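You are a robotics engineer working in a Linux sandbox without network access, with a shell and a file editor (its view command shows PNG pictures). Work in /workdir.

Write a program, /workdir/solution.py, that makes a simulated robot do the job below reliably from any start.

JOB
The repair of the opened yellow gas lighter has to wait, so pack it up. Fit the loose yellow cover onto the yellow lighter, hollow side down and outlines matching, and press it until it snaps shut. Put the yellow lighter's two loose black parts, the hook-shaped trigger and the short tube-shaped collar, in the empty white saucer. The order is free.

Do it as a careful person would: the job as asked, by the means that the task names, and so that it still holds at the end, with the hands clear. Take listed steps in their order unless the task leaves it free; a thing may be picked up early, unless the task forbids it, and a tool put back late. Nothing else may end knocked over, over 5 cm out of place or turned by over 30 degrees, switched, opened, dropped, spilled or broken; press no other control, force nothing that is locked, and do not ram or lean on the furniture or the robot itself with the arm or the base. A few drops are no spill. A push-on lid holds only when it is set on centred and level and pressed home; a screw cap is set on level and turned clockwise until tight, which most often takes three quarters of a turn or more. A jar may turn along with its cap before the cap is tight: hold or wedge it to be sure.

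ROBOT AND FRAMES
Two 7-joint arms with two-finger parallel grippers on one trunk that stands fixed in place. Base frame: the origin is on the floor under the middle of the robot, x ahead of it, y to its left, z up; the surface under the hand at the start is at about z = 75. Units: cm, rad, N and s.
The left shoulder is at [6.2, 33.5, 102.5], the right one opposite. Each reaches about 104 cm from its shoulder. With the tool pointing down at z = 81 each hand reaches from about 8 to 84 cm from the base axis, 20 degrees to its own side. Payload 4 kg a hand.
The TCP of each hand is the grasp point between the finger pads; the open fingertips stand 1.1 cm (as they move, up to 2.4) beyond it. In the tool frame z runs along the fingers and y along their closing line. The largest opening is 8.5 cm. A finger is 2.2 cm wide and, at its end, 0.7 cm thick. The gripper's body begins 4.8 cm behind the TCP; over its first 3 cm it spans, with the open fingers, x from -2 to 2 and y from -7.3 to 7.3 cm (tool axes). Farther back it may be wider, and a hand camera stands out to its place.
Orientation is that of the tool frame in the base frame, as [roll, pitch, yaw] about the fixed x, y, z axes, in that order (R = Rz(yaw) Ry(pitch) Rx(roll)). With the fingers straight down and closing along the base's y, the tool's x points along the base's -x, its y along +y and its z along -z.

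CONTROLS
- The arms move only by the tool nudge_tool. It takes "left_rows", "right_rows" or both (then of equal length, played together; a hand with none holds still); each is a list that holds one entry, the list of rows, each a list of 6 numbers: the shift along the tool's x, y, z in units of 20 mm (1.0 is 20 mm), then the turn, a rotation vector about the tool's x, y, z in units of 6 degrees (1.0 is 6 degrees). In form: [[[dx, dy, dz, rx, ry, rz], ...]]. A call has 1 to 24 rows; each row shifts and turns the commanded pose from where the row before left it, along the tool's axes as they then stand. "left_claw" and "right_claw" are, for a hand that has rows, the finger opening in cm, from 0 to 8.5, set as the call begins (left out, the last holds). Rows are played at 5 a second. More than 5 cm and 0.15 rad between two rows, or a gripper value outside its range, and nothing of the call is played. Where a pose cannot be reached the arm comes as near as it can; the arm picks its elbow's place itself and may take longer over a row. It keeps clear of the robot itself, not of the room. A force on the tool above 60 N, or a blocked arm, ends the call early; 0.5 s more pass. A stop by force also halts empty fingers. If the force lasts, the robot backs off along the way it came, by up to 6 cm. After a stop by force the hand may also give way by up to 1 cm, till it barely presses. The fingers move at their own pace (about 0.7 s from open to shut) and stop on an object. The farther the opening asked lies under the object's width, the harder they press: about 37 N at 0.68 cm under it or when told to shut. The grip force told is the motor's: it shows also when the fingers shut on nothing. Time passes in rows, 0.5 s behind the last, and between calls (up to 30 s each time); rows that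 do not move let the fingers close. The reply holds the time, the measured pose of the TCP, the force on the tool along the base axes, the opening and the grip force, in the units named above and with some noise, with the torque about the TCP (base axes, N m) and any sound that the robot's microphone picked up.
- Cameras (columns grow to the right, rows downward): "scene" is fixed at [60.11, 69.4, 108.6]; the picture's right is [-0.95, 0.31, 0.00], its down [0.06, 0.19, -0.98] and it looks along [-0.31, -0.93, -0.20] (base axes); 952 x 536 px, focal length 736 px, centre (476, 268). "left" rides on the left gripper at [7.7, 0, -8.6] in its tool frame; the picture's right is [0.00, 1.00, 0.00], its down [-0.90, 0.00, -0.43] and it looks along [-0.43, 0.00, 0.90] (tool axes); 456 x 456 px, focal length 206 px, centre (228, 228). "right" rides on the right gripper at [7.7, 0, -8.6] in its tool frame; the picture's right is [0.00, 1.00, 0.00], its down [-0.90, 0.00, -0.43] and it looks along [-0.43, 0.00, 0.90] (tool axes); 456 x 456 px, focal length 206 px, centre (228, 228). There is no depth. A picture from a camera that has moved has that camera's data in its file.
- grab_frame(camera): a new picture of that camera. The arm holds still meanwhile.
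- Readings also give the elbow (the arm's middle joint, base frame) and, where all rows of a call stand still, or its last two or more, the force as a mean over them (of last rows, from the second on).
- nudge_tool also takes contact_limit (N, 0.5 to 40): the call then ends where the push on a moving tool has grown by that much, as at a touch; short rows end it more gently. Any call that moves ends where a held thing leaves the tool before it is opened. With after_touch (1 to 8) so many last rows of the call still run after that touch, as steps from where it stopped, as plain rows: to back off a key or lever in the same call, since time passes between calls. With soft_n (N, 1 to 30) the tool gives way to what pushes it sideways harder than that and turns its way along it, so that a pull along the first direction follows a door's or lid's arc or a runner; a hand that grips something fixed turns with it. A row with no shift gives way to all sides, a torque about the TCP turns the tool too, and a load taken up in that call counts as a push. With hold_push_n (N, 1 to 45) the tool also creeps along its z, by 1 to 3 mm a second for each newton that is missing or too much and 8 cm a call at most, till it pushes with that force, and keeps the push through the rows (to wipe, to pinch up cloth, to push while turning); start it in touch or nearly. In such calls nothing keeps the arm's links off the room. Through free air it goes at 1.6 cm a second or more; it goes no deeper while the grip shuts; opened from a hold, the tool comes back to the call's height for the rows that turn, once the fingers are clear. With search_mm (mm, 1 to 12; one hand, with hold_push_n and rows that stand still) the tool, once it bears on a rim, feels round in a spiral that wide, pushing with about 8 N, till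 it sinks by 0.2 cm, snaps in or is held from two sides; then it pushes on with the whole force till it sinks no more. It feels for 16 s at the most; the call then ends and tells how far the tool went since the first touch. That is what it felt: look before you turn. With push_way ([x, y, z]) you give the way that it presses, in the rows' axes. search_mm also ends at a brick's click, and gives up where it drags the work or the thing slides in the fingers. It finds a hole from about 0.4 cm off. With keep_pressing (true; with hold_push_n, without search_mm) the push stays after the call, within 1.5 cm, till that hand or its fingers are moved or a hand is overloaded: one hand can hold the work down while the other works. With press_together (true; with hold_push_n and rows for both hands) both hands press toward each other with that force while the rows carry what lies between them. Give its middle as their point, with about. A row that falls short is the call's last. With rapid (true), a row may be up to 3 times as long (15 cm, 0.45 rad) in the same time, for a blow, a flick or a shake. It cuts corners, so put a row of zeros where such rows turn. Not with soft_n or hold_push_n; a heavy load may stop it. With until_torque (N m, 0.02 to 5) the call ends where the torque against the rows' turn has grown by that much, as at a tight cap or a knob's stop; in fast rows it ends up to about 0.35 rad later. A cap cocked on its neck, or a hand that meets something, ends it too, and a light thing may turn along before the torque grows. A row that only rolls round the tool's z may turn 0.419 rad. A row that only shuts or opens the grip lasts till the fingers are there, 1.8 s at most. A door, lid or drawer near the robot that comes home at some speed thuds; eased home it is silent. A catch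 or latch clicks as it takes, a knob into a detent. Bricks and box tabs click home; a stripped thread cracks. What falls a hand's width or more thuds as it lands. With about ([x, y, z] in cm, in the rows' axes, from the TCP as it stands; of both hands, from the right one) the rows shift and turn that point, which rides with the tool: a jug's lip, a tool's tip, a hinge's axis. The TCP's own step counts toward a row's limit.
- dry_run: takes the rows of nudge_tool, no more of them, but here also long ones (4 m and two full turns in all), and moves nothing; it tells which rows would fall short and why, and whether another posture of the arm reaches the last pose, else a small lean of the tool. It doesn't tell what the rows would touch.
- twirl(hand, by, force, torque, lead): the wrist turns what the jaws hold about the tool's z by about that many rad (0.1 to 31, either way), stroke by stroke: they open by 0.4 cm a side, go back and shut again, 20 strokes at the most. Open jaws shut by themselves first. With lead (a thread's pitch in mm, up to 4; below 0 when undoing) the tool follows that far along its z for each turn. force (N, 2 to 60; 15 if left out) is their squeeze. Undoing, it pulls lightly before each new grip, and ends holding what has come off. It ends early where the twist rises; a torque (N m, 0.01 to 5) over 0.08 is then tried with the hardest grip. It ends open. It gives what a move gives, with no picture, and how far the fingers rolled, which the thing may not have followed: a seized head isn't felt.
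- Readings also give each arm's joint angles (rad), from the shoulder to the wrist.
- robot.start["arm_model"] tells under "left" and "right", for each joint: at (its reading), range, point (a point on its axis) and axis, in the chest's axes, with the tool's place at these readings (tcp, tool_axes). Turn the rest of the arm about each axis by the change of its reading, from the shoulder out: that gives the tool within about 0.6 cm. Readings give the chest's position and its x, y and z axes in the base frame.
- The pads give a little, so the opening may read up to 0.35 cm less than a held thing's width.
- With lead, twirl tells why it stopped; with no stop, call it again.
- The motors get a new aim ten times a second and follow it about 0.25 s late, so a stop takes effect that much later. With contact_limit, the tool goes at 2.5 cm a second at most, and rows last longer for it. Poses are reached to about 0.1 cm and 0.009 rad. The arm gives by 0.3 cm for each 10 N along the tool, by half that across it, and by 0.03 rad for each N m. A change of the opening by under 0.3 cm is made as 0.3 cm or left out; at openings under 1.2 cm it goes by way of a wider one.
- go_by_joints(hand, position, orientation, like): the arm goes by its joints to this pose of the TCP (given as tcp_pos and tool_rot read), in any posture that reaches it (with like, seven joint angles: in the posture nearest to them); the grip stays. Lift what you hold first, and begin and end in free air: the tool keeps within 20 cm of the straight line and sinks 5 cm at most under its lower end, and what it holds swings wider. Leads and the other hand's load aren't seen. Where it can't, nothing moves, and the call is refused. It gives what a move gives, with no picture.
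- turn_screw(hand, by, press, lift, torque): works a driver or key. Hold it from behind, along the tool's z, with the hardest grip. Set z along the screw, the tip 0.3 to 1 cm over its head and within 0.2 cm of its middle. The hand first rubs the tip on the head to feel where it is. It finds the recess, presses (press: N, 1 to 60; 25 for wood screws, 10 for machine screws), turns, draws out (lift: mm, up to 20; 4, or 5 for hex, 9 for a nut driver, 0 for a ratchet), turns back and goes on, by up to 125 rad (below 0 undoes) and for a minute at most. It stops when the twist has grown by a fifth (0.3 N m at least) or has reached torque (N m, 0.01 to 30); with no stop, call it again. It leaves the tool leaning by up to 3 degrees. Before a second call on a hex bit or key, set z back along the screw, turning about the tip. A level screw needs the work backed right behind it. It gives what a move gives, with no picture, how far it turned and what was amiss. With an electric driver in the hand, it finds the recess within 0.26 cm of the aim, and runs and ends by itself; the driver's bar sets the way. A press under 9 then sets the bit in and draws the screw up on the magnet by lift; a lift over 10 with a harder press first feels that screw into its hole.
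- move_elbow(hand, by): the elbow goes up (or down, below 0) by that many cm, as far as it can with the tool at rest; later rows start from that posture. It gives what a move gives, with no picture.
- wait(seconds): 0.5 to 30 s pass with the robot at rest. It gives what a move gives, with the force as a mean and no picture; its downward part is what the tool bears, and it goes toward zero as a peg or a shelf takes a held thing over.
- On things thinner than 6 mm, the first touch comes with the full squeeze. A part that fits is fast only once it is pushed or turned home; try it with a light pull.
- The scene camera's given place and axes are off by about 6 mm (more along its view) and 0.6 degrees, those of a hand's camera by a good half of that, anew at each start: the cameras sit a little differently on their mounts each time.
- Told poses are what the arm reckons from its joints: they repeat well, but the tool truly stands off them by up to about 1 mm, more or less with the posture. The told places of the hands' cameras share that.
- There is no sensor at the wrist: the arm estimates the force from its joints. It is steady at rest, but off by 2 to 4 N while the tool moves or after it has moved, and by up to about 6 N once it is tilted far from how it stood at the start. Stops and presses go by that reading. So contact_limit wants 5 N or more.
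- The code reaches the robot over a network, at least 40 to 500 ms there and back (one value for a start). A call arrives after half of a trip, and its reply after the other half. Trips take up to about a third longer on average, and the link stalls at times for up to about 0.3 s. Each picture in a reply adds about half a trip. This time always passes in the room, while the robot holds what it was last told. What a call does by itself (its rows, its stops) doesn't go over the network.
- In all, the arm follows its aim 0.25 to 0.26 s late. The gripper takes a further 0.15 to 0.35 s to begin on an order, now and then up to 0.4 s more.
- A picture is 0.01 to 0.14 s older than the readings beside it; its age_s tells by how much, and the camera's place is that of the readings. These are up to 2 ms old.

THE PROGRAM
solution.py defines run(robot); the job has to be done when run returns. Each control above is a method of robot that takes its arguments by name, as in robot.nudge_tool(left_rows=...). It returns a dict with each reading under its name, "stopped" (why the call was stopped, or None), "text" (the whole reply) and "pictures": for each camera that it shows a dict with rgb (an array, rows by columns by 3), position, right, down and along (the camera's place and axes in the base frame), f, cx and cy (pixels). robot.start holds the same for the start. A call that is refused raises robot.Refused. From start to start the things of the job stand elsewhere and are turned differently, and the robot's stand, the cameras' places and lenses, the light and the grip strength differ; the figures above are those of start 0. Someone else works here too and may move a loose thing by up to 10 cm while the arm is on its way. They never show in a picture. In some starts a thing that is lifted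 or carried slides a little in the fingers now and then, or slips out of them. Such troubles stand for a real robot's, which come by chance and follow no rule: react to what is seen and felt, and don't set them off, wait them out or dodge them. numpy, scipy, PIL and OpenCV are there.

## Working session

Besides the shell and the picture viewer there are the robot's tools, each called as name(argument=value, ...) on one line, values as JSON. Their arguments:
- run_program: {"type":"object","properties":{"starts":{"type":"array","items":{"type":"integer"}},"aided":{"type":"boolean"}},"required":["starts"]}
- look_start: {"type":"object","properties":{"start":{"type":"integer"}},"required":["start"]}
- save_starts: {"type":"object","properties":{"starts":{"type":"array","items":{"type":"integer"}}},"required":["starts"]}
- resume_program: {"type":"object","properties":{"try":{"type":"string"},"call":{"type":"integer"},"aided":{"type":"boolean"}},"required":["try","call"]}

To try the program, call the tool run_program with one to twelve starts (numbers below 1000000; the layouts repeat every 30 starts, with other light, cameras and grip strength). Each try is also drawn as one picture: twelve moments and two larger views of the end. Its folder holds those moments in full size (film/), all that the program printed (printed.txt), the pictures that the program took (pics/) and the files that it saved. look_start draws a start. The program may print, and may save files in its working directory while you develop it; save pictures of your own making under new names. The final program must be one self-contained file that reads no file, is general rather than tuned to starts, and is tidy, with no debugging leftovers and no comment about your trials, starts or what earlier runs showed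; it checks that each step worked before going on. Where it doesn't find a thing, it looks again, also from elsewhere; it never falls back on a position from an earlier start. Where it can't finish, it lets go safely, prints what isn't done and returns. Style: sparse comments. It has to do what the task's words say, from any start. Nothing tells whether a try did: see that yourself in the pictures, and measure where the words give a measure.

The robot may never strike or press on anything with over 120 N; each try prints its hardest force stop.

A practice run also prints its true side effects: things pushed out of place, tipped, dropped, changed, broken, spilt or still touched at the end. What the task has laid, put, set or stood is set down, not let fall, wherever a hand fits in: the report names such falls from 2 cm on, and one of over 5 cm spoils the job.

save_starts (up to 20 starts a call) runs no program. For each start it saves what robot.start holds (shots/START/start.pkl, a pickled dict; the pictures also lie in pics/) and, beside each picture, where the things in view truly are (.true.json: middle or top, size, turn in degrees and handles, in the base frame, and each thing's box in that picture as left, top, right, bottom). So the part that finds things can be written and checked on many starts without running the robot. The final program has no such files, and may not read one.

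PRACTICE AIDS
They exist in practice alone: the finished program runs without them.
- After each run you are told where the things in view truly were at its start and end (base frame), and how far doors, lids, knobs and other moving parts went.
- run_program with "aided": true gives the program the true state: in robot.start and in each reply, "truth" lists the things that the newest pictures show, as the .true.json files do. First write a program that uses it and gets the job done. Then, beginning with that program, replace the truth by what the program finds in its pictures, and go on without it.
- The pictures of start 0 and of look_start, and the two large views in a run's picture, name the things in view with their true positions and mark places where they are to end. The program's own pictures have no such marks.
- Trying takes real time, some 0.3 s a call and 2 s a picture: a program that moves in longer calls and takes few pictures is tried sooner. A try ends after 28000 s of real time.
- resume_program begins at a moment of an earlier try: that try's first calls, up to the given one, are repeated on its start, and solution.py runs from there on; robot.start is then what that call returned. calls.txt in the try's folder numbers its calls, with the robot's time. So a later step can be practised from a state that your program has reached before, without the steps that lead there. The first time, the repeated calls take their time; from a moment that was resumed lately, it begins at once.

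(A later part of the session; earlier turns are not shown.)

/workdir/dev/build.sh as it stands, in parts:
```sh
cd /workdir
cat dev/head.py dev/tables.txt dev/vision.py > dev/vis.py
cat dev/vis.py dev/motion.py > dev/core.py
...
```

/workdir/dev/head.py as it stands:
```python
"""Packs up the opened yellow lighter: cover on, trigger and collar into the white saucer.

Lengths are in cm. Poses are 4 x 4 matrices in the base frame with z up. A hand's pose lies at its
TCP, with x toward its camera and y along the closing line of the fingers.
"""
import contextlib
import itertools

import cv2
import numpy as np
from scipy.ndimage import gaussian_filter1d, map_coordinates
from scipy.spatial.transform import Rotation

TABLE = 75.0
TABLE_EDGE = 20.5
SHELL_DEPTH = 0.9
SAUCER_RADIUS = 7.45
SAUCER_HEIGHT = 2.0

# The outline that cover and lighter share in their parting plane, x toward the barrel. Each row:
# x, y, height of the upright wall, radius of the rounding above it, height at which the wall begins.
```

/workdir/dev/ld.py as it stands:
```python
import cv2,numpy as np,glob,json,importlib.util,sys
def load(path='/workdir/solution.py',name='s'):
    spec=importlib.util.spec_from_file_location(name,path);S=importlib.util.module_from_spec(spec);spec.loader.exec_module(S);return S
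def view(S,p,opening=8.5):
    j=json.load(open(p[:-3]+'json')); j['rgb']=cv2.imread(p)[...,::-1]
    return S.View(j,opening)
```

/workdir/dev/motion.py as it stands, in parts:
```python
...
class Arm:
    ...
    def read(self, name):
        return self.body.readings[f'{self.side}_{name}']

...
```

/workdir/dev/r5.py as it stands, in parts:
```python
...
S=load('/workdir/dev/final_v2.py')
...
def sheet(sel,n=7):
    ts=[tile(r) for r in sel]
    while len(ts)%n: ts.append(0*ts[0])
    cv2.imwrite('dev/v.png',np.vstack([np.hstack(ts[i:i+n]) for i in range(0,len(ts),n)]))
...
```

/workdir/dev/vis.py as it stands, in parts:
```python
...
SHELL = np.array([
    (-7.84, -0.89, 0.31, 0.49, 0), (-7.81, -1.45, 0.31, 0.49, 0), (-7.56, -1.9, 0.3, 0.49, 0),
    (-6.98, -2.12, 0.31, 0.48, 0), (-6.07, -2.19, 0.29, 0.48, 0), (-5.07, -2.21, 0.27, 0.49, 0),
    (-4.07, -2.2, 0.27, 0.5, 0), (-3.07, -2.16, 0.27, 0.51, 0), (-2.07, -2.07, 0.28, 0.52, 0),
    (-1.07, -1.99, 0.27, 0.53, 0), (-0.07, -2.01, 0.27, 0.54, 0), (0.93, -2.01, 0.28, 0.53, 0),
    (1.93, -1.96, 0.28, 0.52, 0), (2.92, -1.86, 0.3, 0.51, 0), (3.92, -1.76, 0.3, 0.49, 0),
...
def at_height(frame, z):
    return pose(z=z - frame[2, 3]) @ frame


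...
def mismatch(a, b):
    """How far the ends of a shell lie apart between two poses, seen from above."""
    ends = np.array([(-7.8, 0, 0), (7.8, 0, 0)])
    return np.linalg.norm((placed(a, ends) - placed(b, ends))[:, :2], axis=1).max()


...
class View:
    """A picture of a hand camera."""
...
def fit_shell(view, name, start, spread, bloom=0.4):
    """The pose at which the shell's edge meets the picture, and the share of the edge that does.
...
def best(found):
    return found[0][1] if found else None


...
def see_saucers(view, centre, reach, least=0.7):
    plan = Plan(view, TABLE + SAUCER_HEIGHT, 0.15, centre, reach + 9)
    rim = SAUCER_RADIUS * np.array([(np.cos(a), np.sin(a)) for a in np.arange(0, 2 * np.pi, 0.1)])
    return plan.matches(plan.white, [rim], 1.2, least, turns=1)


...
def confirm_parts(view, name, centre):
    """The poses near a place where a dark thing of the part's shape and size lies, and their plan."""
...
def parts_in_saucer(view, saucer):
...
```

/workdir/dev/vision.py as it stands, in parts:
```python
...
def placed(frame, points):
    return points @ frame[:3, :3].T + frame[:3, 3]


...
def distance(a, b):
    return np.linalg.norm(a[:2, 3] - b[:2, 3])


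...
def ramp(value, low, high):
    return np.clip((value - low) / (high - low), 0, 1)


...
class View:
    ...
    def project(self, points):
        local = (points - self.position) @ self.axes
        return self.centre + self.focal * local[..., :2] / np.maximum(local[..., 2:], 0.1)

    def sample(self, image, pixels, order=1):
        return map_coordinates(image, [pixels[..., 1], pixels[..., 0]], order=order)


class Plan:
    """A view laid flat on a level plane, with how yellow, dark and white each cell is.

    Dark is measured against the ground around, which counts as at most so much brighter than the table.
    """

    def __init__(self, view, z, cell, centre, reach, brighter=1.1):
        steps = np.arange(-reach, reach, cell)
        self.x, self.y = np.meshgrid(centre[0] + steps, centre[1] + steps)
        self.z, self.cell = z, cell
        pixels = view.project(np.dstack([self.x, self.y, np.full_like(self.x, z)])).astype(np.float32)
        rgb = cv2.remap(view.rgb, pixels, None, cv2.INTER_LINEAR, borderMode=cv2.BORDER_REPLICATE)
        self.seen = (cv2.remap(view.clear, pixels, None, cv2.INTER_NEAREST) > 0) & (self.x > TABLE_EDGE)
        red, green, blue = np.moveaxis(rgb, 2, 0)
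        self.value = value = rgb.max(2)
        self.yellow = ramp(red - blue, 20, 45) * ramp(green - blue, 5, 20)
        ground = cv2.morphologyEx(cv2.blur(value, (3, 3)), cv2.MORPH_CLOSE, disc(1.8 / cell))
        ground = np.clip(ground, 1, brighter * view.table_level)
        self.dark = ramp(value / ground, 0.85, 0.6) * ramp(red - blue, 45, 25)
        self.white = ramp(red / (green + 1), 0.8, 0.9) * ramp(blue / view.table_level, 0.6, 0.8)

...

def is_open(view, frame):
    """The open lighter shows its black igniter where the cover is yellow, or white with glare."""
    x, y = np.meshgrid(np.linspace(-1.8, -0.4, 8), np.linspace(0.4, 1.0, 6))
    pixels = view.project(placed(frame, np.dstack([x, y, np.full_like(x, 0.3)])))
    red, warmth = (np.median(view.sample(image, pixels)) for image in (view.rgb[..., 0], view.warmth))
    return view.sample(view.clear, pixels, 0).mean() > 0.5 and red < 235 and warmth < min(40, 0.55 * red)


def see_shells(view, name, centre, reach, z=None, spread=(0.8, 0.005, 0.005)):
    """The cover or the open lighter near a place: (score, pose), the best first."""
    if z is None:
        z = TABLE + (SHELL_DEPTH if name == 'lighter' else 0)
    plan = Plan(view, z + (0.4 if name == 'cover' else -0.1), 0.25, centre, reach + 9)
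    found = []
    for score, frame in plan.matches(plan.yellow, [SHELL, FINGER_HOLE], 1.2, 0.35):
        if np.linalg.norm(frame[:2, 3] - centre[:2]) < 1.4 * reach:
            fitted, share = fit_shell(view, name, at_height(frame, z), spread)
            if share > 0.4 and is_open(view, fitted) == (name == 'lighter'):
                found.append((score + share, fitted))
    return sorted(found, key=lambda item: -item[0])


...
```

View /workdir/dev/v.png

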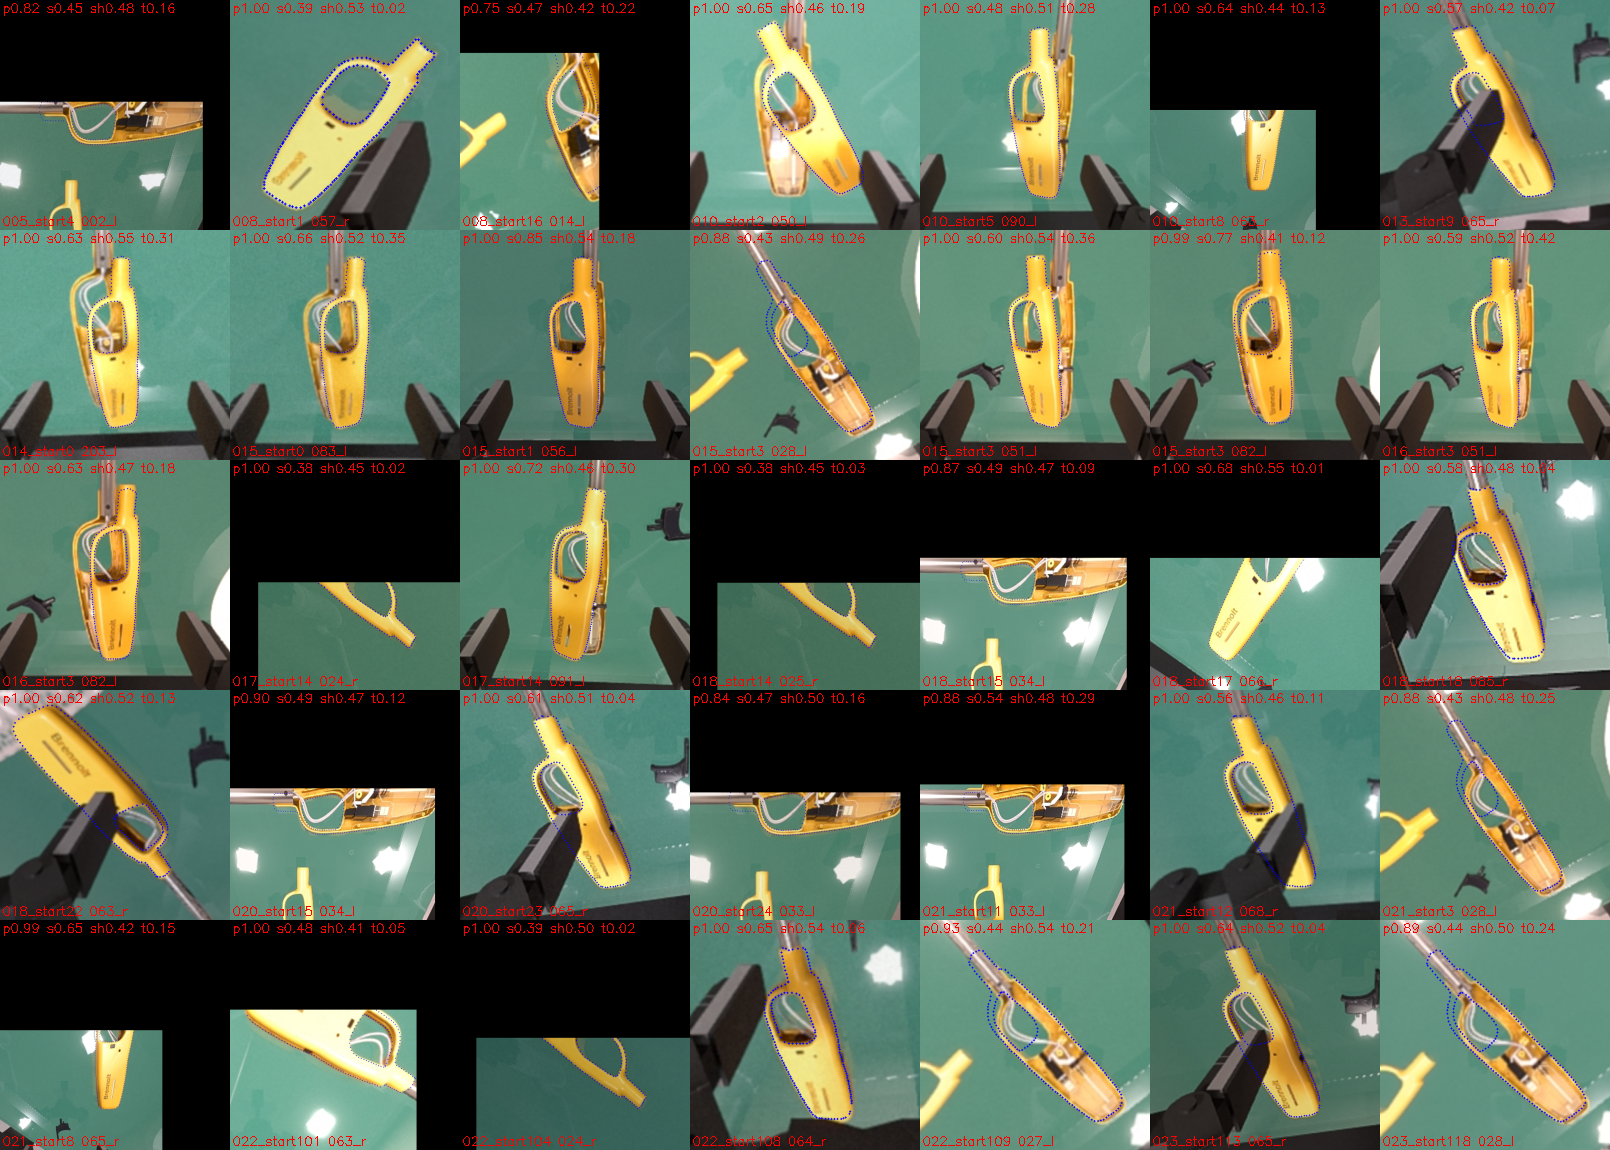

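```bash
cd /workdir && cp dev/vision.py dev/vision_v2.py && python3 - <<'E'
p='dev/vision.py'; s=open(p).read()
old="""        self.yellow = ramp(red - blue, 20, 45) * ramp(green - blue, 5, 20)
"""
new="""        washed_out = ramp(red, 240, 250) * ramp(view.table_level, 155, 175)
        self.yellow = np.maximum(ramp(red - blue, 20, 45) * ramp(green - blue, 5, 20), washed_out)
"""
assert old in s; s=s.replace(old,new)
old="""    Dark is measured against the ground around, which counts as at most so much brighter than the table.
"""
new="""    In an overexposed view yellow may be washed out to white. Dark is measured against the ground around,
    which counts as at most so much brighter than the table.
"""
assert old in s; s=s.replace(old,new)
old=s[s.index("def is_open(view, frame):"):s.index("def see_shells(")]
new='''def patch(view, frame, x_range, y_range, z):
    """Over a level patch of a shell: where it is in view, and where it is yellow or white with glare."""
    x, y = np.meshgrid(np.linspace(*x_range, 15), np.linspace(*y_range, 5))
    pixels = view.project(placed(frame, np.dstack([x, y, np.full_like(x, z)])))
    red, warmth = view.sample(view.rgb[..., 0], pixels), view.sample(view.warmth, pixels)
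    return view.sample(view.clear, pixels, 0) > 0, (red > 235) | (warmth > np.minimum(40, 0.55 * red))


def is_open(view, frame):
    """The open lighter shows its black igniter."""
    seen, yellow = patch(view, frame, (-1.8, -0.4), (0.4, 1.0), 0.3)
    return seen.mean() > 0.5 and yellow.mean() < 0.5


def could_be_cover(view, frame):
    """Unlike a chance fit on the open lighter, the cover has a plain back and lies about level lengthwise."""
    seen, yellow = patch(view, frame, (-7, 0), (-1.4, 0.6), 0.8)
    return abs(frame[2, 0]) < 0.16 and (seen & ~yellow).mean() < 0.045


'''
s=s.replace(old,new)
old="""            if share > 0.4 and is_open(view, fitted) == (name == 'lighter'):
"""
new="""            needed = 0.4 if name == 'lighter' or could_be_cover(view, fitted) else 0.75
            if share > needed and is_open(view, fitted) == (name == 'lighter'):
"""
assert old in s; s=s.replace(old,new)
open(p,'w').write(s)
E
cat dev/head.py dev/tables.txt dev/vision.py dev/motion.py > dev/cand.py
cat > dev/r7.py <<'E'
from r5 import *
N=load('/workdir/dev/cand.py','n')
import collections
by=collections.defaultdict(list)
for r in rows: by[r[5]].append(r)
keep=[];rej=[];flip=0
for p,rs in by.items():
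    v=view(N,p)
    for r in rs:
        if any(o[2]+o[3]>r[2]+r[3] and S.distance(o[6],r[6])<4 for o in rs): continue
        flip+=N.is_open(v,r[6])
        if r[3]>0.75: continue
        (keep if N.could_be_cover(v,r[6]) else rej).append(r)
print('kept',len(keep),'rejected',len(rej),'now open',flip)
a=[r for r in keep if r[3]<0.6 and r[2]<0.56]; b=sorted(rej,key=lambda r:-r[3]-r[2])[:14]
print(len(a)); sheet(a[:21]+b)
E
python3 dev/r7.py
```

```text
kept 136 rejected 153 now open 8
15
```

View /workdir/dev/v.png

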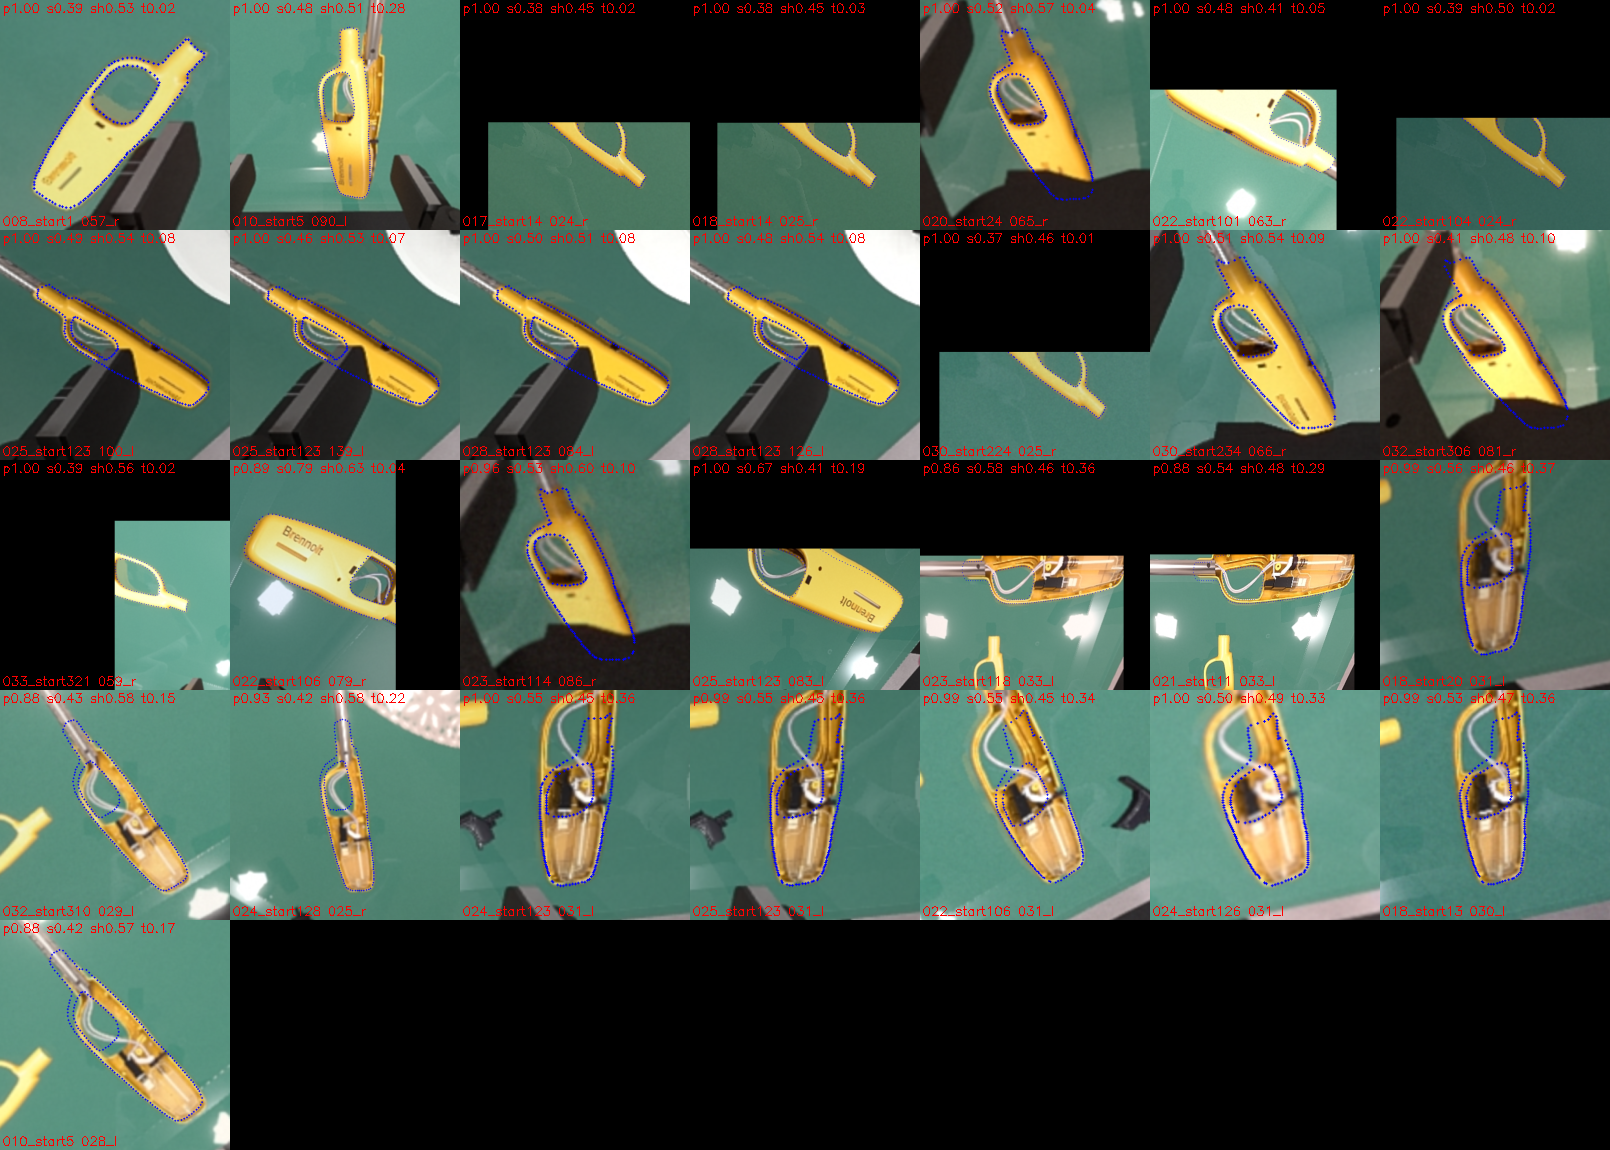

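```bash
cd /workdir && cat > dev/r8.py <<'E'
from r5 import *
N=load('/workdir/dev/cand.py','n')
import collections
by=collections.defaultdict(list)
for r in rows: by[r[5]].append(r)
x,y=np.meshgrid(np.arange(-8,2,0.1),np.arange(-2.2,2.2,0.1))
true=[];ghost=[];flips=[];items=[]
for p,rs in by.items():
    v=view(N,p)
    for r in rs:
        if any(o[2]+o[3]>r[2]+r[3] and S.distance(o[6],r[6])<4 for o in rs): continue
        if N.is_open(v,r[6]): flips.append((p.split('runs/')[1],round(r[2],2),round(r[3],2),round(r[0],2)))
        if abs(r[6][2,0])>=0.16: continue
        px=v.project(S.placed(r[6],np.dstack([x,y,0*x+0.8])))
        red,w=v.sample(v.rgb[...,0],px),v.sample(v.warmth,px)
        bad=(v.sample(v.clear,px,0)>0)&~((red>235)|(w>np.minimum(40,0.55*red)))
        isghost=r[3]<0.6 and r[0]<0.945
        (ghost if isghost else true).append(bad); items.append((isghost,bad,r))
print(flips); print(len(true),len(ghost))
for xr,yr in (((-7,0),(-1.4,.6)),((-3.2,-0.2),(-1.2,1.0)),((-3,-0.6),(-0.6,1.0)),((-3,-0.6),(-1.4,1.2))):
    m=(x>=xr[0])&(x<=xr[1])&(y>=yr[0])&(y<=yr[1])
    t=np.sort([b[m].mean() for b in true]); g=np.sort([b[m].mean() for b in ghost])
    print(xr,yr,'true top',t[-6:].round(2),'ghost low',g[:8].round(2))
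im=np.vstack([np.sqrt(np.mean(true,0)),np.mean(ghost,0)])
cv2.imwrite('dev/v.png',cv2.resize((255*im).astype(np.uint8),None,fx=5,fy=5,interpolation=cv2.INTER_NEAREST))
E
python3 dev/r8.py
```

```text
[('005_start4/pics/002_left.png', 0.45, 0.48, np.float64(0.82)), ('020_start15/pics/034_left.png', 0.49, 0.47, np.float64(0.9)), ('020_start24/pics/033_left.png', 0.47, 0.5, np.float64(0.84)), ('021_start11/pics/033_left.png', 0.54, 0.48, np.float64(0.88)), ('023_start118/pics/033_left.png', 0.58, 0.46, np.float64(0.86)), ('024_start129/pics/032_left.png', 0.46, 0.47, np.float64(0.82)), ('028_start120/pics/034_left.png', 0.45, 0.47, np.float64(0.84)), ('029_start120/pics/035_left.png', 0.45, 0.47, np.float64(0.87))]
764 23
(-7, 0) (-1.4, 0.6) true top [0.02 0.02 0.04 0.11 0.13 0.47] ghost low [0.08 0.08 0.08 0.09 0.09 0.09 0.1  0.1 ]
(-3.2, -0.2) (-1.2, 1.0) true top [0.   0.   0.   0.03 0.07 0.76] ghost low [0.21 0.24 0.24 0.25 0.25 0.27 0.28 0.29]
(-3, -0.6) (-0.6, 1.0) true top [0.   0.   0.   0.   0.03 0.69] ghost low [0.24 0.27 0.28 0.3  0.3  0.3  0.36 0.37]
(-3, -0.6) (-1.4, 1.2) true top [0.   0.   0.   0.03 0.12 0.73] ghost low [0.17 0.18 0.19 0.21 0.21 0.22 0.26 0.28]
```

```bash
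cd /workdir && python3 - <<'E'
p='dev/vision.py'; s=open(p).read()
s=s.replace("patch(view, frame, (-7, 0), (-1.4, 0.6), 0.8)","patch(view, frame, (-3, -0.6), (-0.6, 1.0), 0.8)").replace("(seen & ~yellow).mean() < 0.045","(seen & ~yellow).mean() < 0.12")
s=s.replace("np.linspace(*x_range, 15), np.linspace(*y_range, 5)","np.linspace(*x_range, 8), np.linspace(*y_range, 6)")
open(p,'w').write(s)
E
cat dev/head.py dev/tables.txt dev/vision.py dev/motion.py > dev/cand.py; time python3 dev/r2.py dev/cand.py look,hover 0,190,215,230 2
```

```text
('hover', 'cover', 0) found 30/30 false 0 of 35
('hover', 'cover', 190) found 30/30 false 1 of 35
('hover', 'cover', 215) found 30/30 false 0 of 35
('hover', 'cover', 230) found 30/30 false 1 of 35
('hover', 'lighter', 0) found 5/5 false 0 of 35
('hover', 'lighter', 190) found 5/5 false 0 of 35
('hover', 'lighter', 215) found 5/5 false 0 of 35
('hover', 'lighter', 230) found 5/5 false 0 of 35
('look', 'cover', 0) found 47/47 false 0 of 65
('look', 'cover', 190) found 46/47 false 1 of 65
('look', 'cover', 215) found 47/47 false 2 of 65
('look', 'cover', 230) found 46/47 false 1 of 65
('look', 'lighter', 0) found 55/55 false 0 of 65
('look', 'lighter', 190) found 55/55 false 1 of 65
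('look', 'lighter', 215) found 54/55 false 0 of 65
('look', 'lighter', 230) found 54/55 false 0 of 65
real	4m52.537s
user	8m57.831s
sys	0m0.550s
```

```bash
cd /workdir && python3 - <<'E'
import pickle
for p,kind,level,n,vis,good,bad in pickle.load(open('dev/r2.pkl','rb')):
    if bad or (vis>0.97 and not good): print(p.split('runs/')[1],kind,level,n,round(vis,2),good,bad)
E
(time python3 dev/r2.py dev/cand.py survey 0,215 6) 2>&1 | grep -v '^$\|user\|sys'; python3 - <<'E'
import pickle
for p,kind,level,n,vis,good,bad in pickle.load(open('/workdir/dev/r2.pkl','rb')):
    if bad or (vis>0.97 and not good): print(p.split('runs/')[1],kind,level,n,round(vis,2),good,bad)
E
```

```text
022_start100/pics/028_left.png look 190 cover 1.0 True [(1.02, [37.3, 27.0], 0.22)]
022_start100/pics/033_left.png hover 190 cover 1.0 True [(0.9, [37.5, 27.0], 0.32)]
022_start100/pics/033_left.png hover 230 cover 1.0 True [(0.91, [37.5, 27.0], 0.31)]
022_start110/pics/029_left.png look 230 cover 1.0 True [(0.96, [42.5, 21.2], 0.22)]
023_start114/pics/028_left.png look 215 cover 1.0 True [(0.94, [47.6, 16.4], 0.24)]
024_start129/pics/027_left.png look 215 cover 1.0 True [(1.68, [42.9, 5.5], 0.2)]
024_start129/pics/027_left.png look 215 lighter 1.0 False []
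024_start129/pics/027_left.png look 230 lighter 1.0 False []
030_start217/pics/031_left.png look 230 cover 1.0 False []
032_start312/pics/027_left.png look 190 cover 1.0 False []
032_start312/pics/027_left.png look 190 lighter 1.0 True [(1.36, [42.8, 18.7], 0.0)]
('survey', 'cover', 0) found 44/48 false 8 of 108
('survey', 'cover', 215) found 40/48 false 23 of 108
('survey', 'lighter', 0) found 74/81 false 0 of 108
('survey', 'lighter', 215) found 46/81 false 0 of 108
real	3m47.008s
022_start100/pics/008_left.png survey 215 cover 1.0 True [(1.38, [32.1, 15.3], 0.0)]
022_start100/pics/008_left.png survey 215 lighter 1.0 False []
022_start100/pics/010_left.png survey 0 cover 1.0 True [(0.87, [30.2, 15.1], 0.0)]
022_start100/pics/010_left.png survey 215 cover 1.0 True [(1.63, [31.9, 15.2], 0.0)]
022_start100/pics/010_left.png survey 215 lighter 1.0 False []
023_start112/pics/021_right.png survey 215 cover 0.7 True [(1.37, [51.8, 7.3], 0.0)]
023_start118/pics/008_left.png survey 0 cover 1.0 True [(0.92, [35.3, 4.8], 0.0)]
023_start118/pics/008_left.png survey 215 cover 1.0 True [(1.66, [37.0, 5.0], 0.0)]
023_start118/pics/008_left.png survey 215 lighter 1.0 False []
024_start125/pics/008_left.png survey 215 lighter 1.0 False []
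024_start125/pics/010_left.png survey 215 cover 1.0 True [(1.56, [36.9, 4.8], 0.0)]
024_start125/pics/010_left.png survey 215 lighter 1.0 False []
030_start213/pics/008_left.png survey 215 cover 1.0 True [(1.42, [36.9, 15.6], 0.0)]
030_start213/pics/008_left.png survey 215 lighter 1.0 False []
030_start213/pics/010_left.png survey 215 cover 1.0 True [(1.69, [36.7, 15.6], 0.0)]
030_start213/pics/010_left.png survey 215 lighter 1.0 False []
030_start232/pics/022_right.png survey 215 lighter 1.0 False []
032_start309/pics/008_left.png survey 215 lighter 1.0 False []
032_start309/pics/010_left.png survey 215 cover 1.0 True [(1.6, [42.7, 5.3], 0.0)]
032_start309/pics/022_right.png survey 215 cover 0.72 True [(1.46, [42.3, 5.8], 0.0), (0.95, [44.3, 5.8], 0.0)]
032_start309/pics/022_right.png survey 215 lighter 1.0 False []
032_start312/pics/008_left.png survey 215 cover 1.0 True [(1.66, [37.5, 5.6], 0.0)]
033_start318/pics/008_left.png survey 215 lighter 1.0 False []
033_start318/pics/017_right.png survey 215 lighter 1.0 False []
033_start318/pics/022_right.png survey 215 cover 0.0 False [(1.36, [32.8, 10.5], 0.0), (0.87, [35.2, 10.4], 0.0)]
033_start321/pics/008_left.png survey 0 cover 1.0 True [(1.72, [36.9, 0.5], 0.0)]
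033_start321/pics/008_left.png survey 215 lighter 1.0 False []
033_start321/pics/015_right.png survey 215 lighter 1.0 False []
033_start321/pics/017_right.png survey 215 lighter 1.0 False []
033_start321/pics/020_right.png survey 215 lighter 1.0 False []
033_start321/pics/040_right.png survey 215 cover 0.74 True [(1.71, [37.1, 1.1], 0.0)]
033_start321/pics/040_right.png survey 215 lighter 1.0 False []
033_start321/pics/042_right.png survey 215 cover 1.0 False [(1.11, [36.8, 1.1], 0.0)]
033_start321/pics/044_right.png survey 0 cover 0.98 True [(1.76, [36.6, 0.9], 0.0), (0.96, [34.9, 0.0], 0.0)]
033_start321/pics/044_right.png survey 0 lighter 1.0 False []
033_start321/pics/044_right.png survey 215 cover 0.98 False [(1.74, [36.5, 0.8], 0.0)]
033_start321/pics/044_right.png survey 215 lighter 1.0 False []
033_start321/pics/069_left.png survey 0 lighter 1.0 False []
033_start321/pics/069_left.png survey 215 lighter 1.0 False []
033_start321/pics/072_left.png survey 0 cover 1.0 True [(1.74, [36.9, 0.7], 0.0)]
033_start321/pics/072_left.png survey 215 cover 1.0 True [(1.66, [36.8, 0.7], 0.0)]
033_start321/pics/072_left.png survey 215 lighter 1.0 False []
033_start321/pics/076_right.png survey 0 cover 1.0 False []
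033_start321/pics/076_right.png survey 215 cover 1.0 False []
033_start321/pics/079_right.png survey 0 cover 1.0 False []
033_start321/pics/079_right.png survey 215 cover 1.0 False []
033_start321/pics/084_right.png survey 215 lighter 1.0 False []
033_start321/pics/086_right.png survey 215 cover 0.7 False [(0.91, [35.7, 0.6], 0.0)]
033_start321/pics/086_right.png survey 215 lighter 1.0 False []
033_start321/pics/091_left.png survey 215 lighter 1.0 False []
033_start321/pics/098_right.png survey 215 lighter 1.0 False []
033_start321/pics/101_right.png survey 0 lighter 1.0 False []
033_start321/pics/101_right.png survey 215 lighter 1.0 False []
033_start321/pics/103_right.png survey 215 lighter 1.0 False []
033_start321/pics/120_right.png survey 0 cover 0.74 True [(1.77, [37.0, 1.1], 0.0)]
033_start321/pics/120_right.png survey 0 lighter 1.0 False []
033_start321/pics/120_right.png survey 215 cover 0.74 True [(1.72, [37.1, 1.0], 0.0)]
033_start321/pics/120_right.png survey 215 lighter 1.0 False []
033_start321/pics/122_right.png survey 215 cover 1.0 False [(1.08, [36.8, 1.1], 0.0)]
033_start321/pics/124_right.png survey 0 cover 0.98 True [(1.75, [36.6, 0.9], 0.0), (0.92, [34.8, 0.0], 0.0)]
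033_start321/pics/124_right.png survey 0 lighter 1.0 False []
033_start321/pics/124_right.png survey 215 cover 0.98 False [(1.68, [36.8, 0.9], 0.0), (0.91, [35.0, 0.1], 0.0)]
033_start321/pics/124_right.png survey 215 lighter 1.0 False []
033_start321/pics/141_left.png survey 0 cover 1.0 True [(0.88, [35.3, 0.0], 0.0)]
033_start321/pics/141_left.png survey 215 lighter 1.0 False []
033_start321/pics/143_left.png survey 215 cover 1.0 True [(1.65, [36.8, 0.7], 0.0)]
033_start321/pics/143_left.png survey 215 lighter 1.0 False []
033_start321/pics/148_right.png survey 0 cover 1.0 False []
033_start321/pics/148_right.png survey 215 cover 1.0 False []
033_start321/pics/150_right.png survey 0 cover 1.0 False []
033_start321/pics/150_right.png survey 215 cover 1.0 False []
033_start321/pics/152_right.png survey 0 lighter 1.0 False []
033_start321/pics/152_right.png survey 215 lighter 1.0 False []
033_start321/pics/154_right.png survey 0 lighter 1.0 False []
033_start321/pics/154_right.png survey 215 cover 0.7 False [(1.68, [37.1, 1.4], 0.0)]
033_start321/pics/154_right.png survey 215 lighter 1.0 False []
033_start321/pics/170_left.png survey 215 cover 1.0 True [(1.67, [36.7, 0.2], 0.0)]
033_start321/pics/177_right.png survey 215 lighter 1.0 False []
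033_start321/pics/179_right.png survey 215 lighter 1.0 False []
033_start321/pics/181_right.png survey 215 lighter 1.0 False []
033_start328/pics/010_left.png survey 215 cover 1.0 True [(0.99, [23.6, -6.4], 0.0)]
```

```bash
cd /workdir && cat > dev/r9.py <<'E'
import sys,os; sys.path.insert(0,'/workdir/dev')
os.environ['OMP_NUM_THREADS']='1'; os.environ['OPENBLAS_NUM_THREADS']='1'
from ld import *
import pickle, multiprocessing as mp
cv2.setNumThreads(1)
S=load('/workdir/dev/cand.py')
x,y=np.meshgrid(np.linspace(-1.8,-0.4,8),np.linspace(0.4,1.0,6))
def job(item):
    d,pics,ref=item; out=[]
    extra=[]
    for p in sorted(glob.glob(d+'/pics/*_left.png')+glob.glob(d+'/pics/*_right.png')):
        z=json.load(open(p[:-3]+'json'))['position'][2]
        if z<90.5 and not extra and p>pics[-1][0]: extra.append((p,'held'))
    for p,kind in pics+extra:
        v=view(S,p,4.2 if kind=='held' else 8.5)
        for n in ('cover','lighter'):
            if kind=='held' and n=='cover': continue
            px=v.project(S.placed(ref[n],S.SHELL[:,:3]*(1,1,0)))
            if (v.sample(v.clear,px,0)>0).mean()<0.8: continue
            for m in ('cover','lighter'):
                f,sh=S.fit_shell(v,m,S.at_height(ref[n],75 if m=='cover' else 75.9),(0.8,0.005,0.005))
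                if sh<0.5 or S.mismatch(f,ref[n])>1.5: continue
                q=v.project(S.placed(f,np.dstack([x,y,0*x+0.3])))
                if (v.sample(v.clear,q,0)>0).mean()<0.9: continue
                rgb=np.stack([v.sample(v.rgb[...,k],q) for k in range(3)],-1).reshape(-1,3)
                out.append((p,kind,n,m,float(v.table_level),rgb))
    return out
if __name__=='__main__':
    R=pickle.load(open('/workdir/dev/reg.pkl','rb'))
    with mp.Pool(2) as P: res=sum(P.map(job,R,1),[])
    pickle.dump(res,open('/workdir/dev/r9.pkl','wb')); print(len(res))
E
time python3 dev/r9.py; python3 - <<'E'
import pickle,numpy as np,cv2
R=pickle.load(open('/workdir/dev/r9.pkl','rb'))
ims=[]
for level in (0,215):
    im=np.full((500,700,3),255,np.uint8)
    for g in np.arange(0,2.6,0.25): cv2.line(im,(int(g*280),0),(int(g*280),500),(220,220,220)); cv2.putText(im,'%.2f'%g,(int(g*280),495),0,0.35,(0,0,0))
    for g in np.arange(-0.2,1.01,0.1): yy=int(400-g*400); cv2.line(im,(0,yy),(700,yy),(220,220,220)); cv2.putText(im,'%.1f'%g,(0,yy),0,0.35,(0,0,0))
    for p,kind,n,m,tl,rgb in R:
        if level: rgb=np.clip(rgb*level/tl,0,255); tl=level
        r=np.median(rgb[:,0]); w=np.median(rgb[:,0]-rgb[:,2])
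        col=(0,0,255) if n=='cover' else ((255,0,0) if kind=='survey' else (0,150,0))
        cv2.circle(im,(int(r/tl*280),int(400-w/r*400)),2,col,-1)
    ims.append(im)
cv2.imwrite('/workdir/dev/v.png',np.hstack(ims))
E
```

```text
1546
real	1m16.590s
user	2m26.489s
sys	0m0.427s
```

View /workdir/dev/v.png

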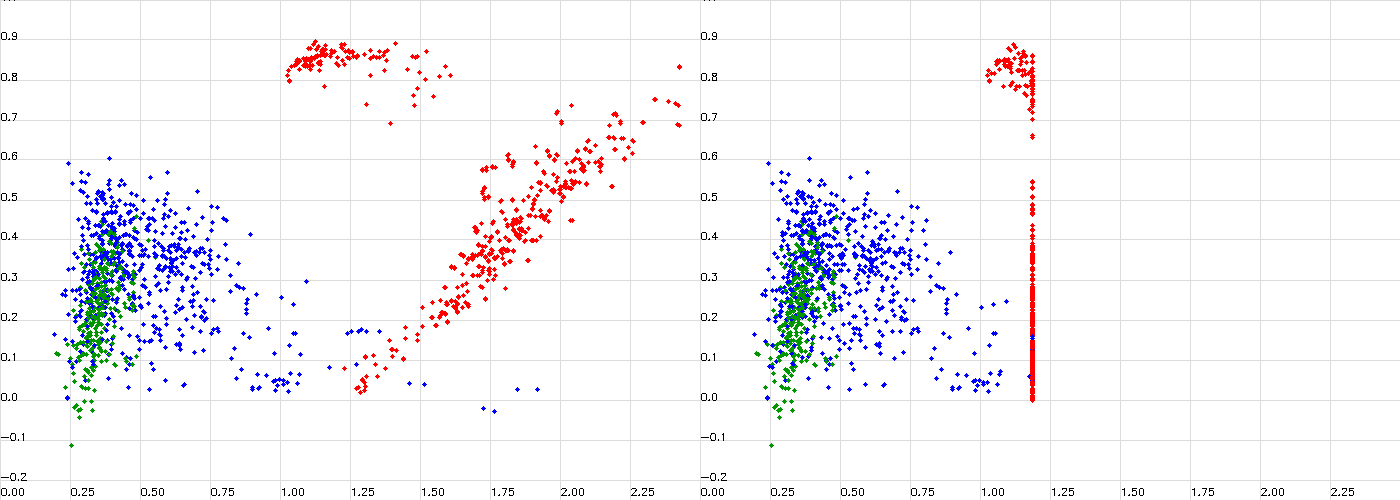

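```bash
cd /workdir && python3 - <<'E'
p='dev/vision.py'; s=open(p).read()
old="""    return view.sample(view.clear, pixels, 0) > 0, (red > 235) | (warmth > np.minimum(40, 0.55 * red))
"""
new="""    return view.sample(view.clear, pixels, 0) > 0, (red > view.table_level) | (warmth > 0.65 * red)
"""
assert old in s; s=s.replace(old,new)
s=s.replace("where it is in view, and where it is yellow or white with glare.","where it is in view, and where it is bright or, in shadow, deep yellow.")
open(p,'w').write(s)
E
cat dev/head.py dev/tables.txt dev/vision.py dev/motion.py > dev/cand.py; sed -i 's/isghost=r\[3\]<0.6 and r\[0\]<0.945/isghost=r[3]<0.6 and r[0]<0.945/; s/((red>235)|(w>np.minimum(40,0.55\*red)))/((red>v.table_level)|(w>0.65*red))/' dev/r8.py; python3 dev/r8.py | cut -c1-900; python3 dev/r2.py dev/cand.py survey 0,215 6;  python3 - <<'E'
import pickle
for p,kind,level,n,vis,good,bad in pickle.load(open('/workdir/dev/r2.pkl','rb')):
    if (bad and max(b[0] for b in bad)>1.1) or (vis>0.97 and not good): print(p.split('runs/')[1],kind,level,n,round(vis,2),good,bad)
E
```

```text
[('005_start4/pics/002_left.png', 0.45, 0.48, np.float64(0.82)), ('010_start5/pics/028_left.png', 0.42, 0.57, np.float64(0.88)), ('013_start2/pics/028_left.png', 0.43, 0.56, np.float64(0.93)), ('020_start24/pics/033_left.png', 0.47, 0.5, np.float64(0.84)), ('023_start118/pics/033_left.png', 0.58, 0.46, np.float64(0.86)), ('024_start121/pics/028_left.png', 0.43, 0.55, np.float64(0.89)), ('024_start126/pics/028_left.png', 0.42, 0.57, np.float64(0.88)), ('024_start128/pics/025_right.png', 0.42, 0.58, np.float64(0.93)), ('028_start120/pics/034_left.png', 0.45, 0.47, np.float64(0.84)), ('030_start218/pics/024_right.png', 0.4, 0.59, np.float64(0.85)), ('030_start224/pics/025_right.png', 0.38, 0.51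, np.float64(0.8)), ('032_start310/pics/029_left.png', 0.43, 0.58, np.float64(0.88)), ('032_start312/pics/032_left.png', 0.44, 0.48, np.float64(0.84)), ('033_start317/pics/028_left.png', 0.41, 0.58, n
764 23
(-7, 0) (-1.4, 0.6) true top [0.04 0.04 0.04 0.04 0.04 0.13] ghost low [0.08 0.08 0.08 0.09 0.09 0.09 0.1  0.1 ]
(-3.2, -0.2) (-1.2, 1.0) true top [0.   0.   0.   0.   0.   0.01] ghost low [0.24 0.26 0.26 0.28 0.28 0.29 0.29 0.29]
(-3, -0.6) (-0.6, 1.0) true top [0. 0. 0. 0. 0. 0.] ghost low [0.32 0.32 0.32 0.33 0.35 0.36 0.36 0.37]
(-3, -0.6) (-1.4, 1.2) true top [0. 0. 0. 0. 0. 0.] ghost low [0.22 0.24 0.24 0.24 0.25 0.26 0.26 0.26]
('survey', 'cover', 0) found 44/48 false 9 of 108
('survey', 'cover', 215) found 40/48 false 7 of 108
('survey', 'lighter', 0) found 77/81 false 0 of 108
('survey', 'lighter', 215) found 78/81 false 0 of 108
024_start125/pics/017_right.png survey 0 lighter 1.0 False []
030_start213/pics/010_left.png survey 215 cover 1.0 True [(1.69, [36.7, 15.6], 0.0)]
033_start321/pics/022_right.png survey 0 cover 0.37 False [(1.36, [36.5, 1.3], 0.0)]
033_start321/pics/022_right.png survey 0 lighter 1.0 False []
033_start321/pics/022_right.png survey 215 cover 0.37 False [(1.38, [36.9, 1.3], 0.0)]
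033_start321/pics/022_right.png survey 215 lighter 1.0 False []
033_start321/pics/042_right.png survey 215 cover 1.0 False [(1.11, [36.8, 1.1], 0.0)]
033_start321/pics/044_right.png survey 215 cover 0.98 False []
033_start321/pics/076_right.png survey 0 cover 1.0 False []
033_start321/pics/076_right.png survey 215 cover 1.0 False []
033_start321/pics/079_right.png survey 0 cover 1.0 False []
033_start321/pics/079_right.png survey 215 cover 1.0 False []
033_start321/pics/105_right.png survey 0 lighter 1.0 False []
033_start321/pics/105_right.png survey 215 lighter 1.0 False []
033_start321/pics/122_right.png survey 215 cover 1.0 False [(1.08, [36.8, 1.1], 0.0)]
033_start321/pics/124_right.png survey 215 cover 0.98 False [(0.91, [35.0, 0.1], 0.0)]
033_start321/pics/148_right.png survey 0 cover 1.0 False []
033_start321/pics/148_right.png survey 215 cover 1.0 False []
033_start321/pics/150_right.png survey 0 cover 1.0 False []
033_start321/pics/150_right.png survey 215 cover 1.0 False []
033_start321/pics/183_right.png survey 0 lighter 1.0 False []
033_start321/pics/183_right.png survey 215 lighter 1.0 False []
```

```bash
cd /workdir && python3 dev/r2.py dev/cand.py look,hover 0,70,215 2;  python3 - <<'E'
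import pickle
for p,kind,level,n,vis,good,bad in pickle.load(open('/workdir/dev/r2.pkl','rb')):
    if level!=70 and (bad or (vis>0.97 and not good)): print(p.split('runs/')[1],kind,level,n,round(vis,2),good,bad)
E
```

```text
('hover', 'cover', 0) found 30/30 false 0 of 35
('hover', 'cover', 70) found 30/30 false 0 of 35
('hover', 'cover', 215) found 30/30 false 1 of 35
('hover', 'lighter', 0) found 5/5 false 0 of 35
('hover', 'lighter', 70) found 5/5 false 0 of 35
('hover', 'lighter', 215) found 5/5 false 0 of 35
('look', 'cover', 0) found 47/47 false 0 of 65
('look', 'cover', 70) found 40/47 false 0 of 65
('look', 'cover', 215) found 47/47 false 1 of 65
('look', 'lighter', 0) found 55/55 false 0 of 65
('look', 'lighter', 70) found 55/55 false 0 of 65
('look', 'lighter', 215) found 55/55 false 0 of 65
022_start100/pics/033_left.png hover 215 cover 1.0 True [(0.91, [37.5, 27.0], 0.33)]
023_start114/pics/028_left.png look 215 cover 1.0 True [(0.94, [47.6, 16.4], 0.24)]
```

```bash
cd /workdir && cat > dev/r10.py <<'E'
import sys,os; sys.path.insert(0,'/workdir/dev')
os.environ['OMP_NUM_THREADS']='1'; os.environ['OPENBLAS_NUM_THREADS']='1'
from ld import *
import pickle, multiprocessing as mp, collections
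cv2.setNumThreads(1)
S=load('/workdir/dev/cand.py')
def gview(p,level):
    j=json.load(open(p[:-3]+'json')); im=cv2.imread(p)[...,::-1]
    j['rgb']=im; v=S.View(j,8.5)
    if level:
        j['rgb']=np.clip(im*(level/v.table_level),0,255).round(); v=S.View(j,8.5)
    return v
def job(item):
    d,pics,ref=item; out=[]
    for p in sorted(glob.glob(d+'/pics/*_right.png')):
        if p<=pics[-1][0]: continue
        z=json.load(open(p[:-3]+'json'))['position'][2]
        if z>102: continue
        v=gview(p,0); c=v.position[:2]
        s=S.best(S.see_saucers(v,c,8,0.65))
        if s is not None and z>97:
            a=S.parts_in_saucer(v,s)
            for L in (75,205):
                w=gview(p,L); t=S.best(S.see_saucers(w,c,8,0.65))
                out.append(('saucer',L,t is not None and S.distance(s,t)<0.7,p))
                if t is not None: out.append(('content',L,S.parts_in_saucer(w,t)==a,p))
        elif s is None and z<97:
            for n in S.PART_SHAPES:
                a=S.confirm_parts(v,n,c)[0]
                for L in (75,205):
                    b=S.confirm_parts(gview(p,L),n,c)[0]
                    if a: out.append((n,L,bool(b) and S.distance(a[0],b[0])<0.5,p))
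                    else: out.append(('no '+n,L,not b,p))
    return out
if __name__=='__main__':
    R=pickle.load(open('/workdir/dev/reg.pkl','rb'))
    with mp.Pool(2) as P: res=sum(P.map(job,R,1),[])
    T=collections.defaultdict(list)
    for k,L,ok,p in res: T[k,L].append((ok,p))
    for k in sorted(T): print(k,sum(o for o,_ in T[k]),len(T[k]),[p.split('runs/')[1].replace('/pics','')[:-10] for o,p in T[k] if not o][:6])
E
time python3 dev/r10.py
```

```text
('collar', 75) 61 61 []
('collar', 205) 61 61 []
('content', 75) 179 179 []
('content', 205) 161 179 ['022_start101/120', '022_start102/123', '022_start103/141', '022_start107/122', '022_start108/122', '023_start114/142']
('no collar', 75) 78 78 []
('no collar', 205) 78 78 []
('no trigger', 75) 65 65 []
('no trigger', 205) 65 65 []
('saucer', 75) 179 179 []
('saucer', 205) 179 179 []
('trigger', 75) 74 74 []
('trigger', 205) 74 74 []
real	6m39.716s
user	13m5.079s
sys	0m1.032s
```

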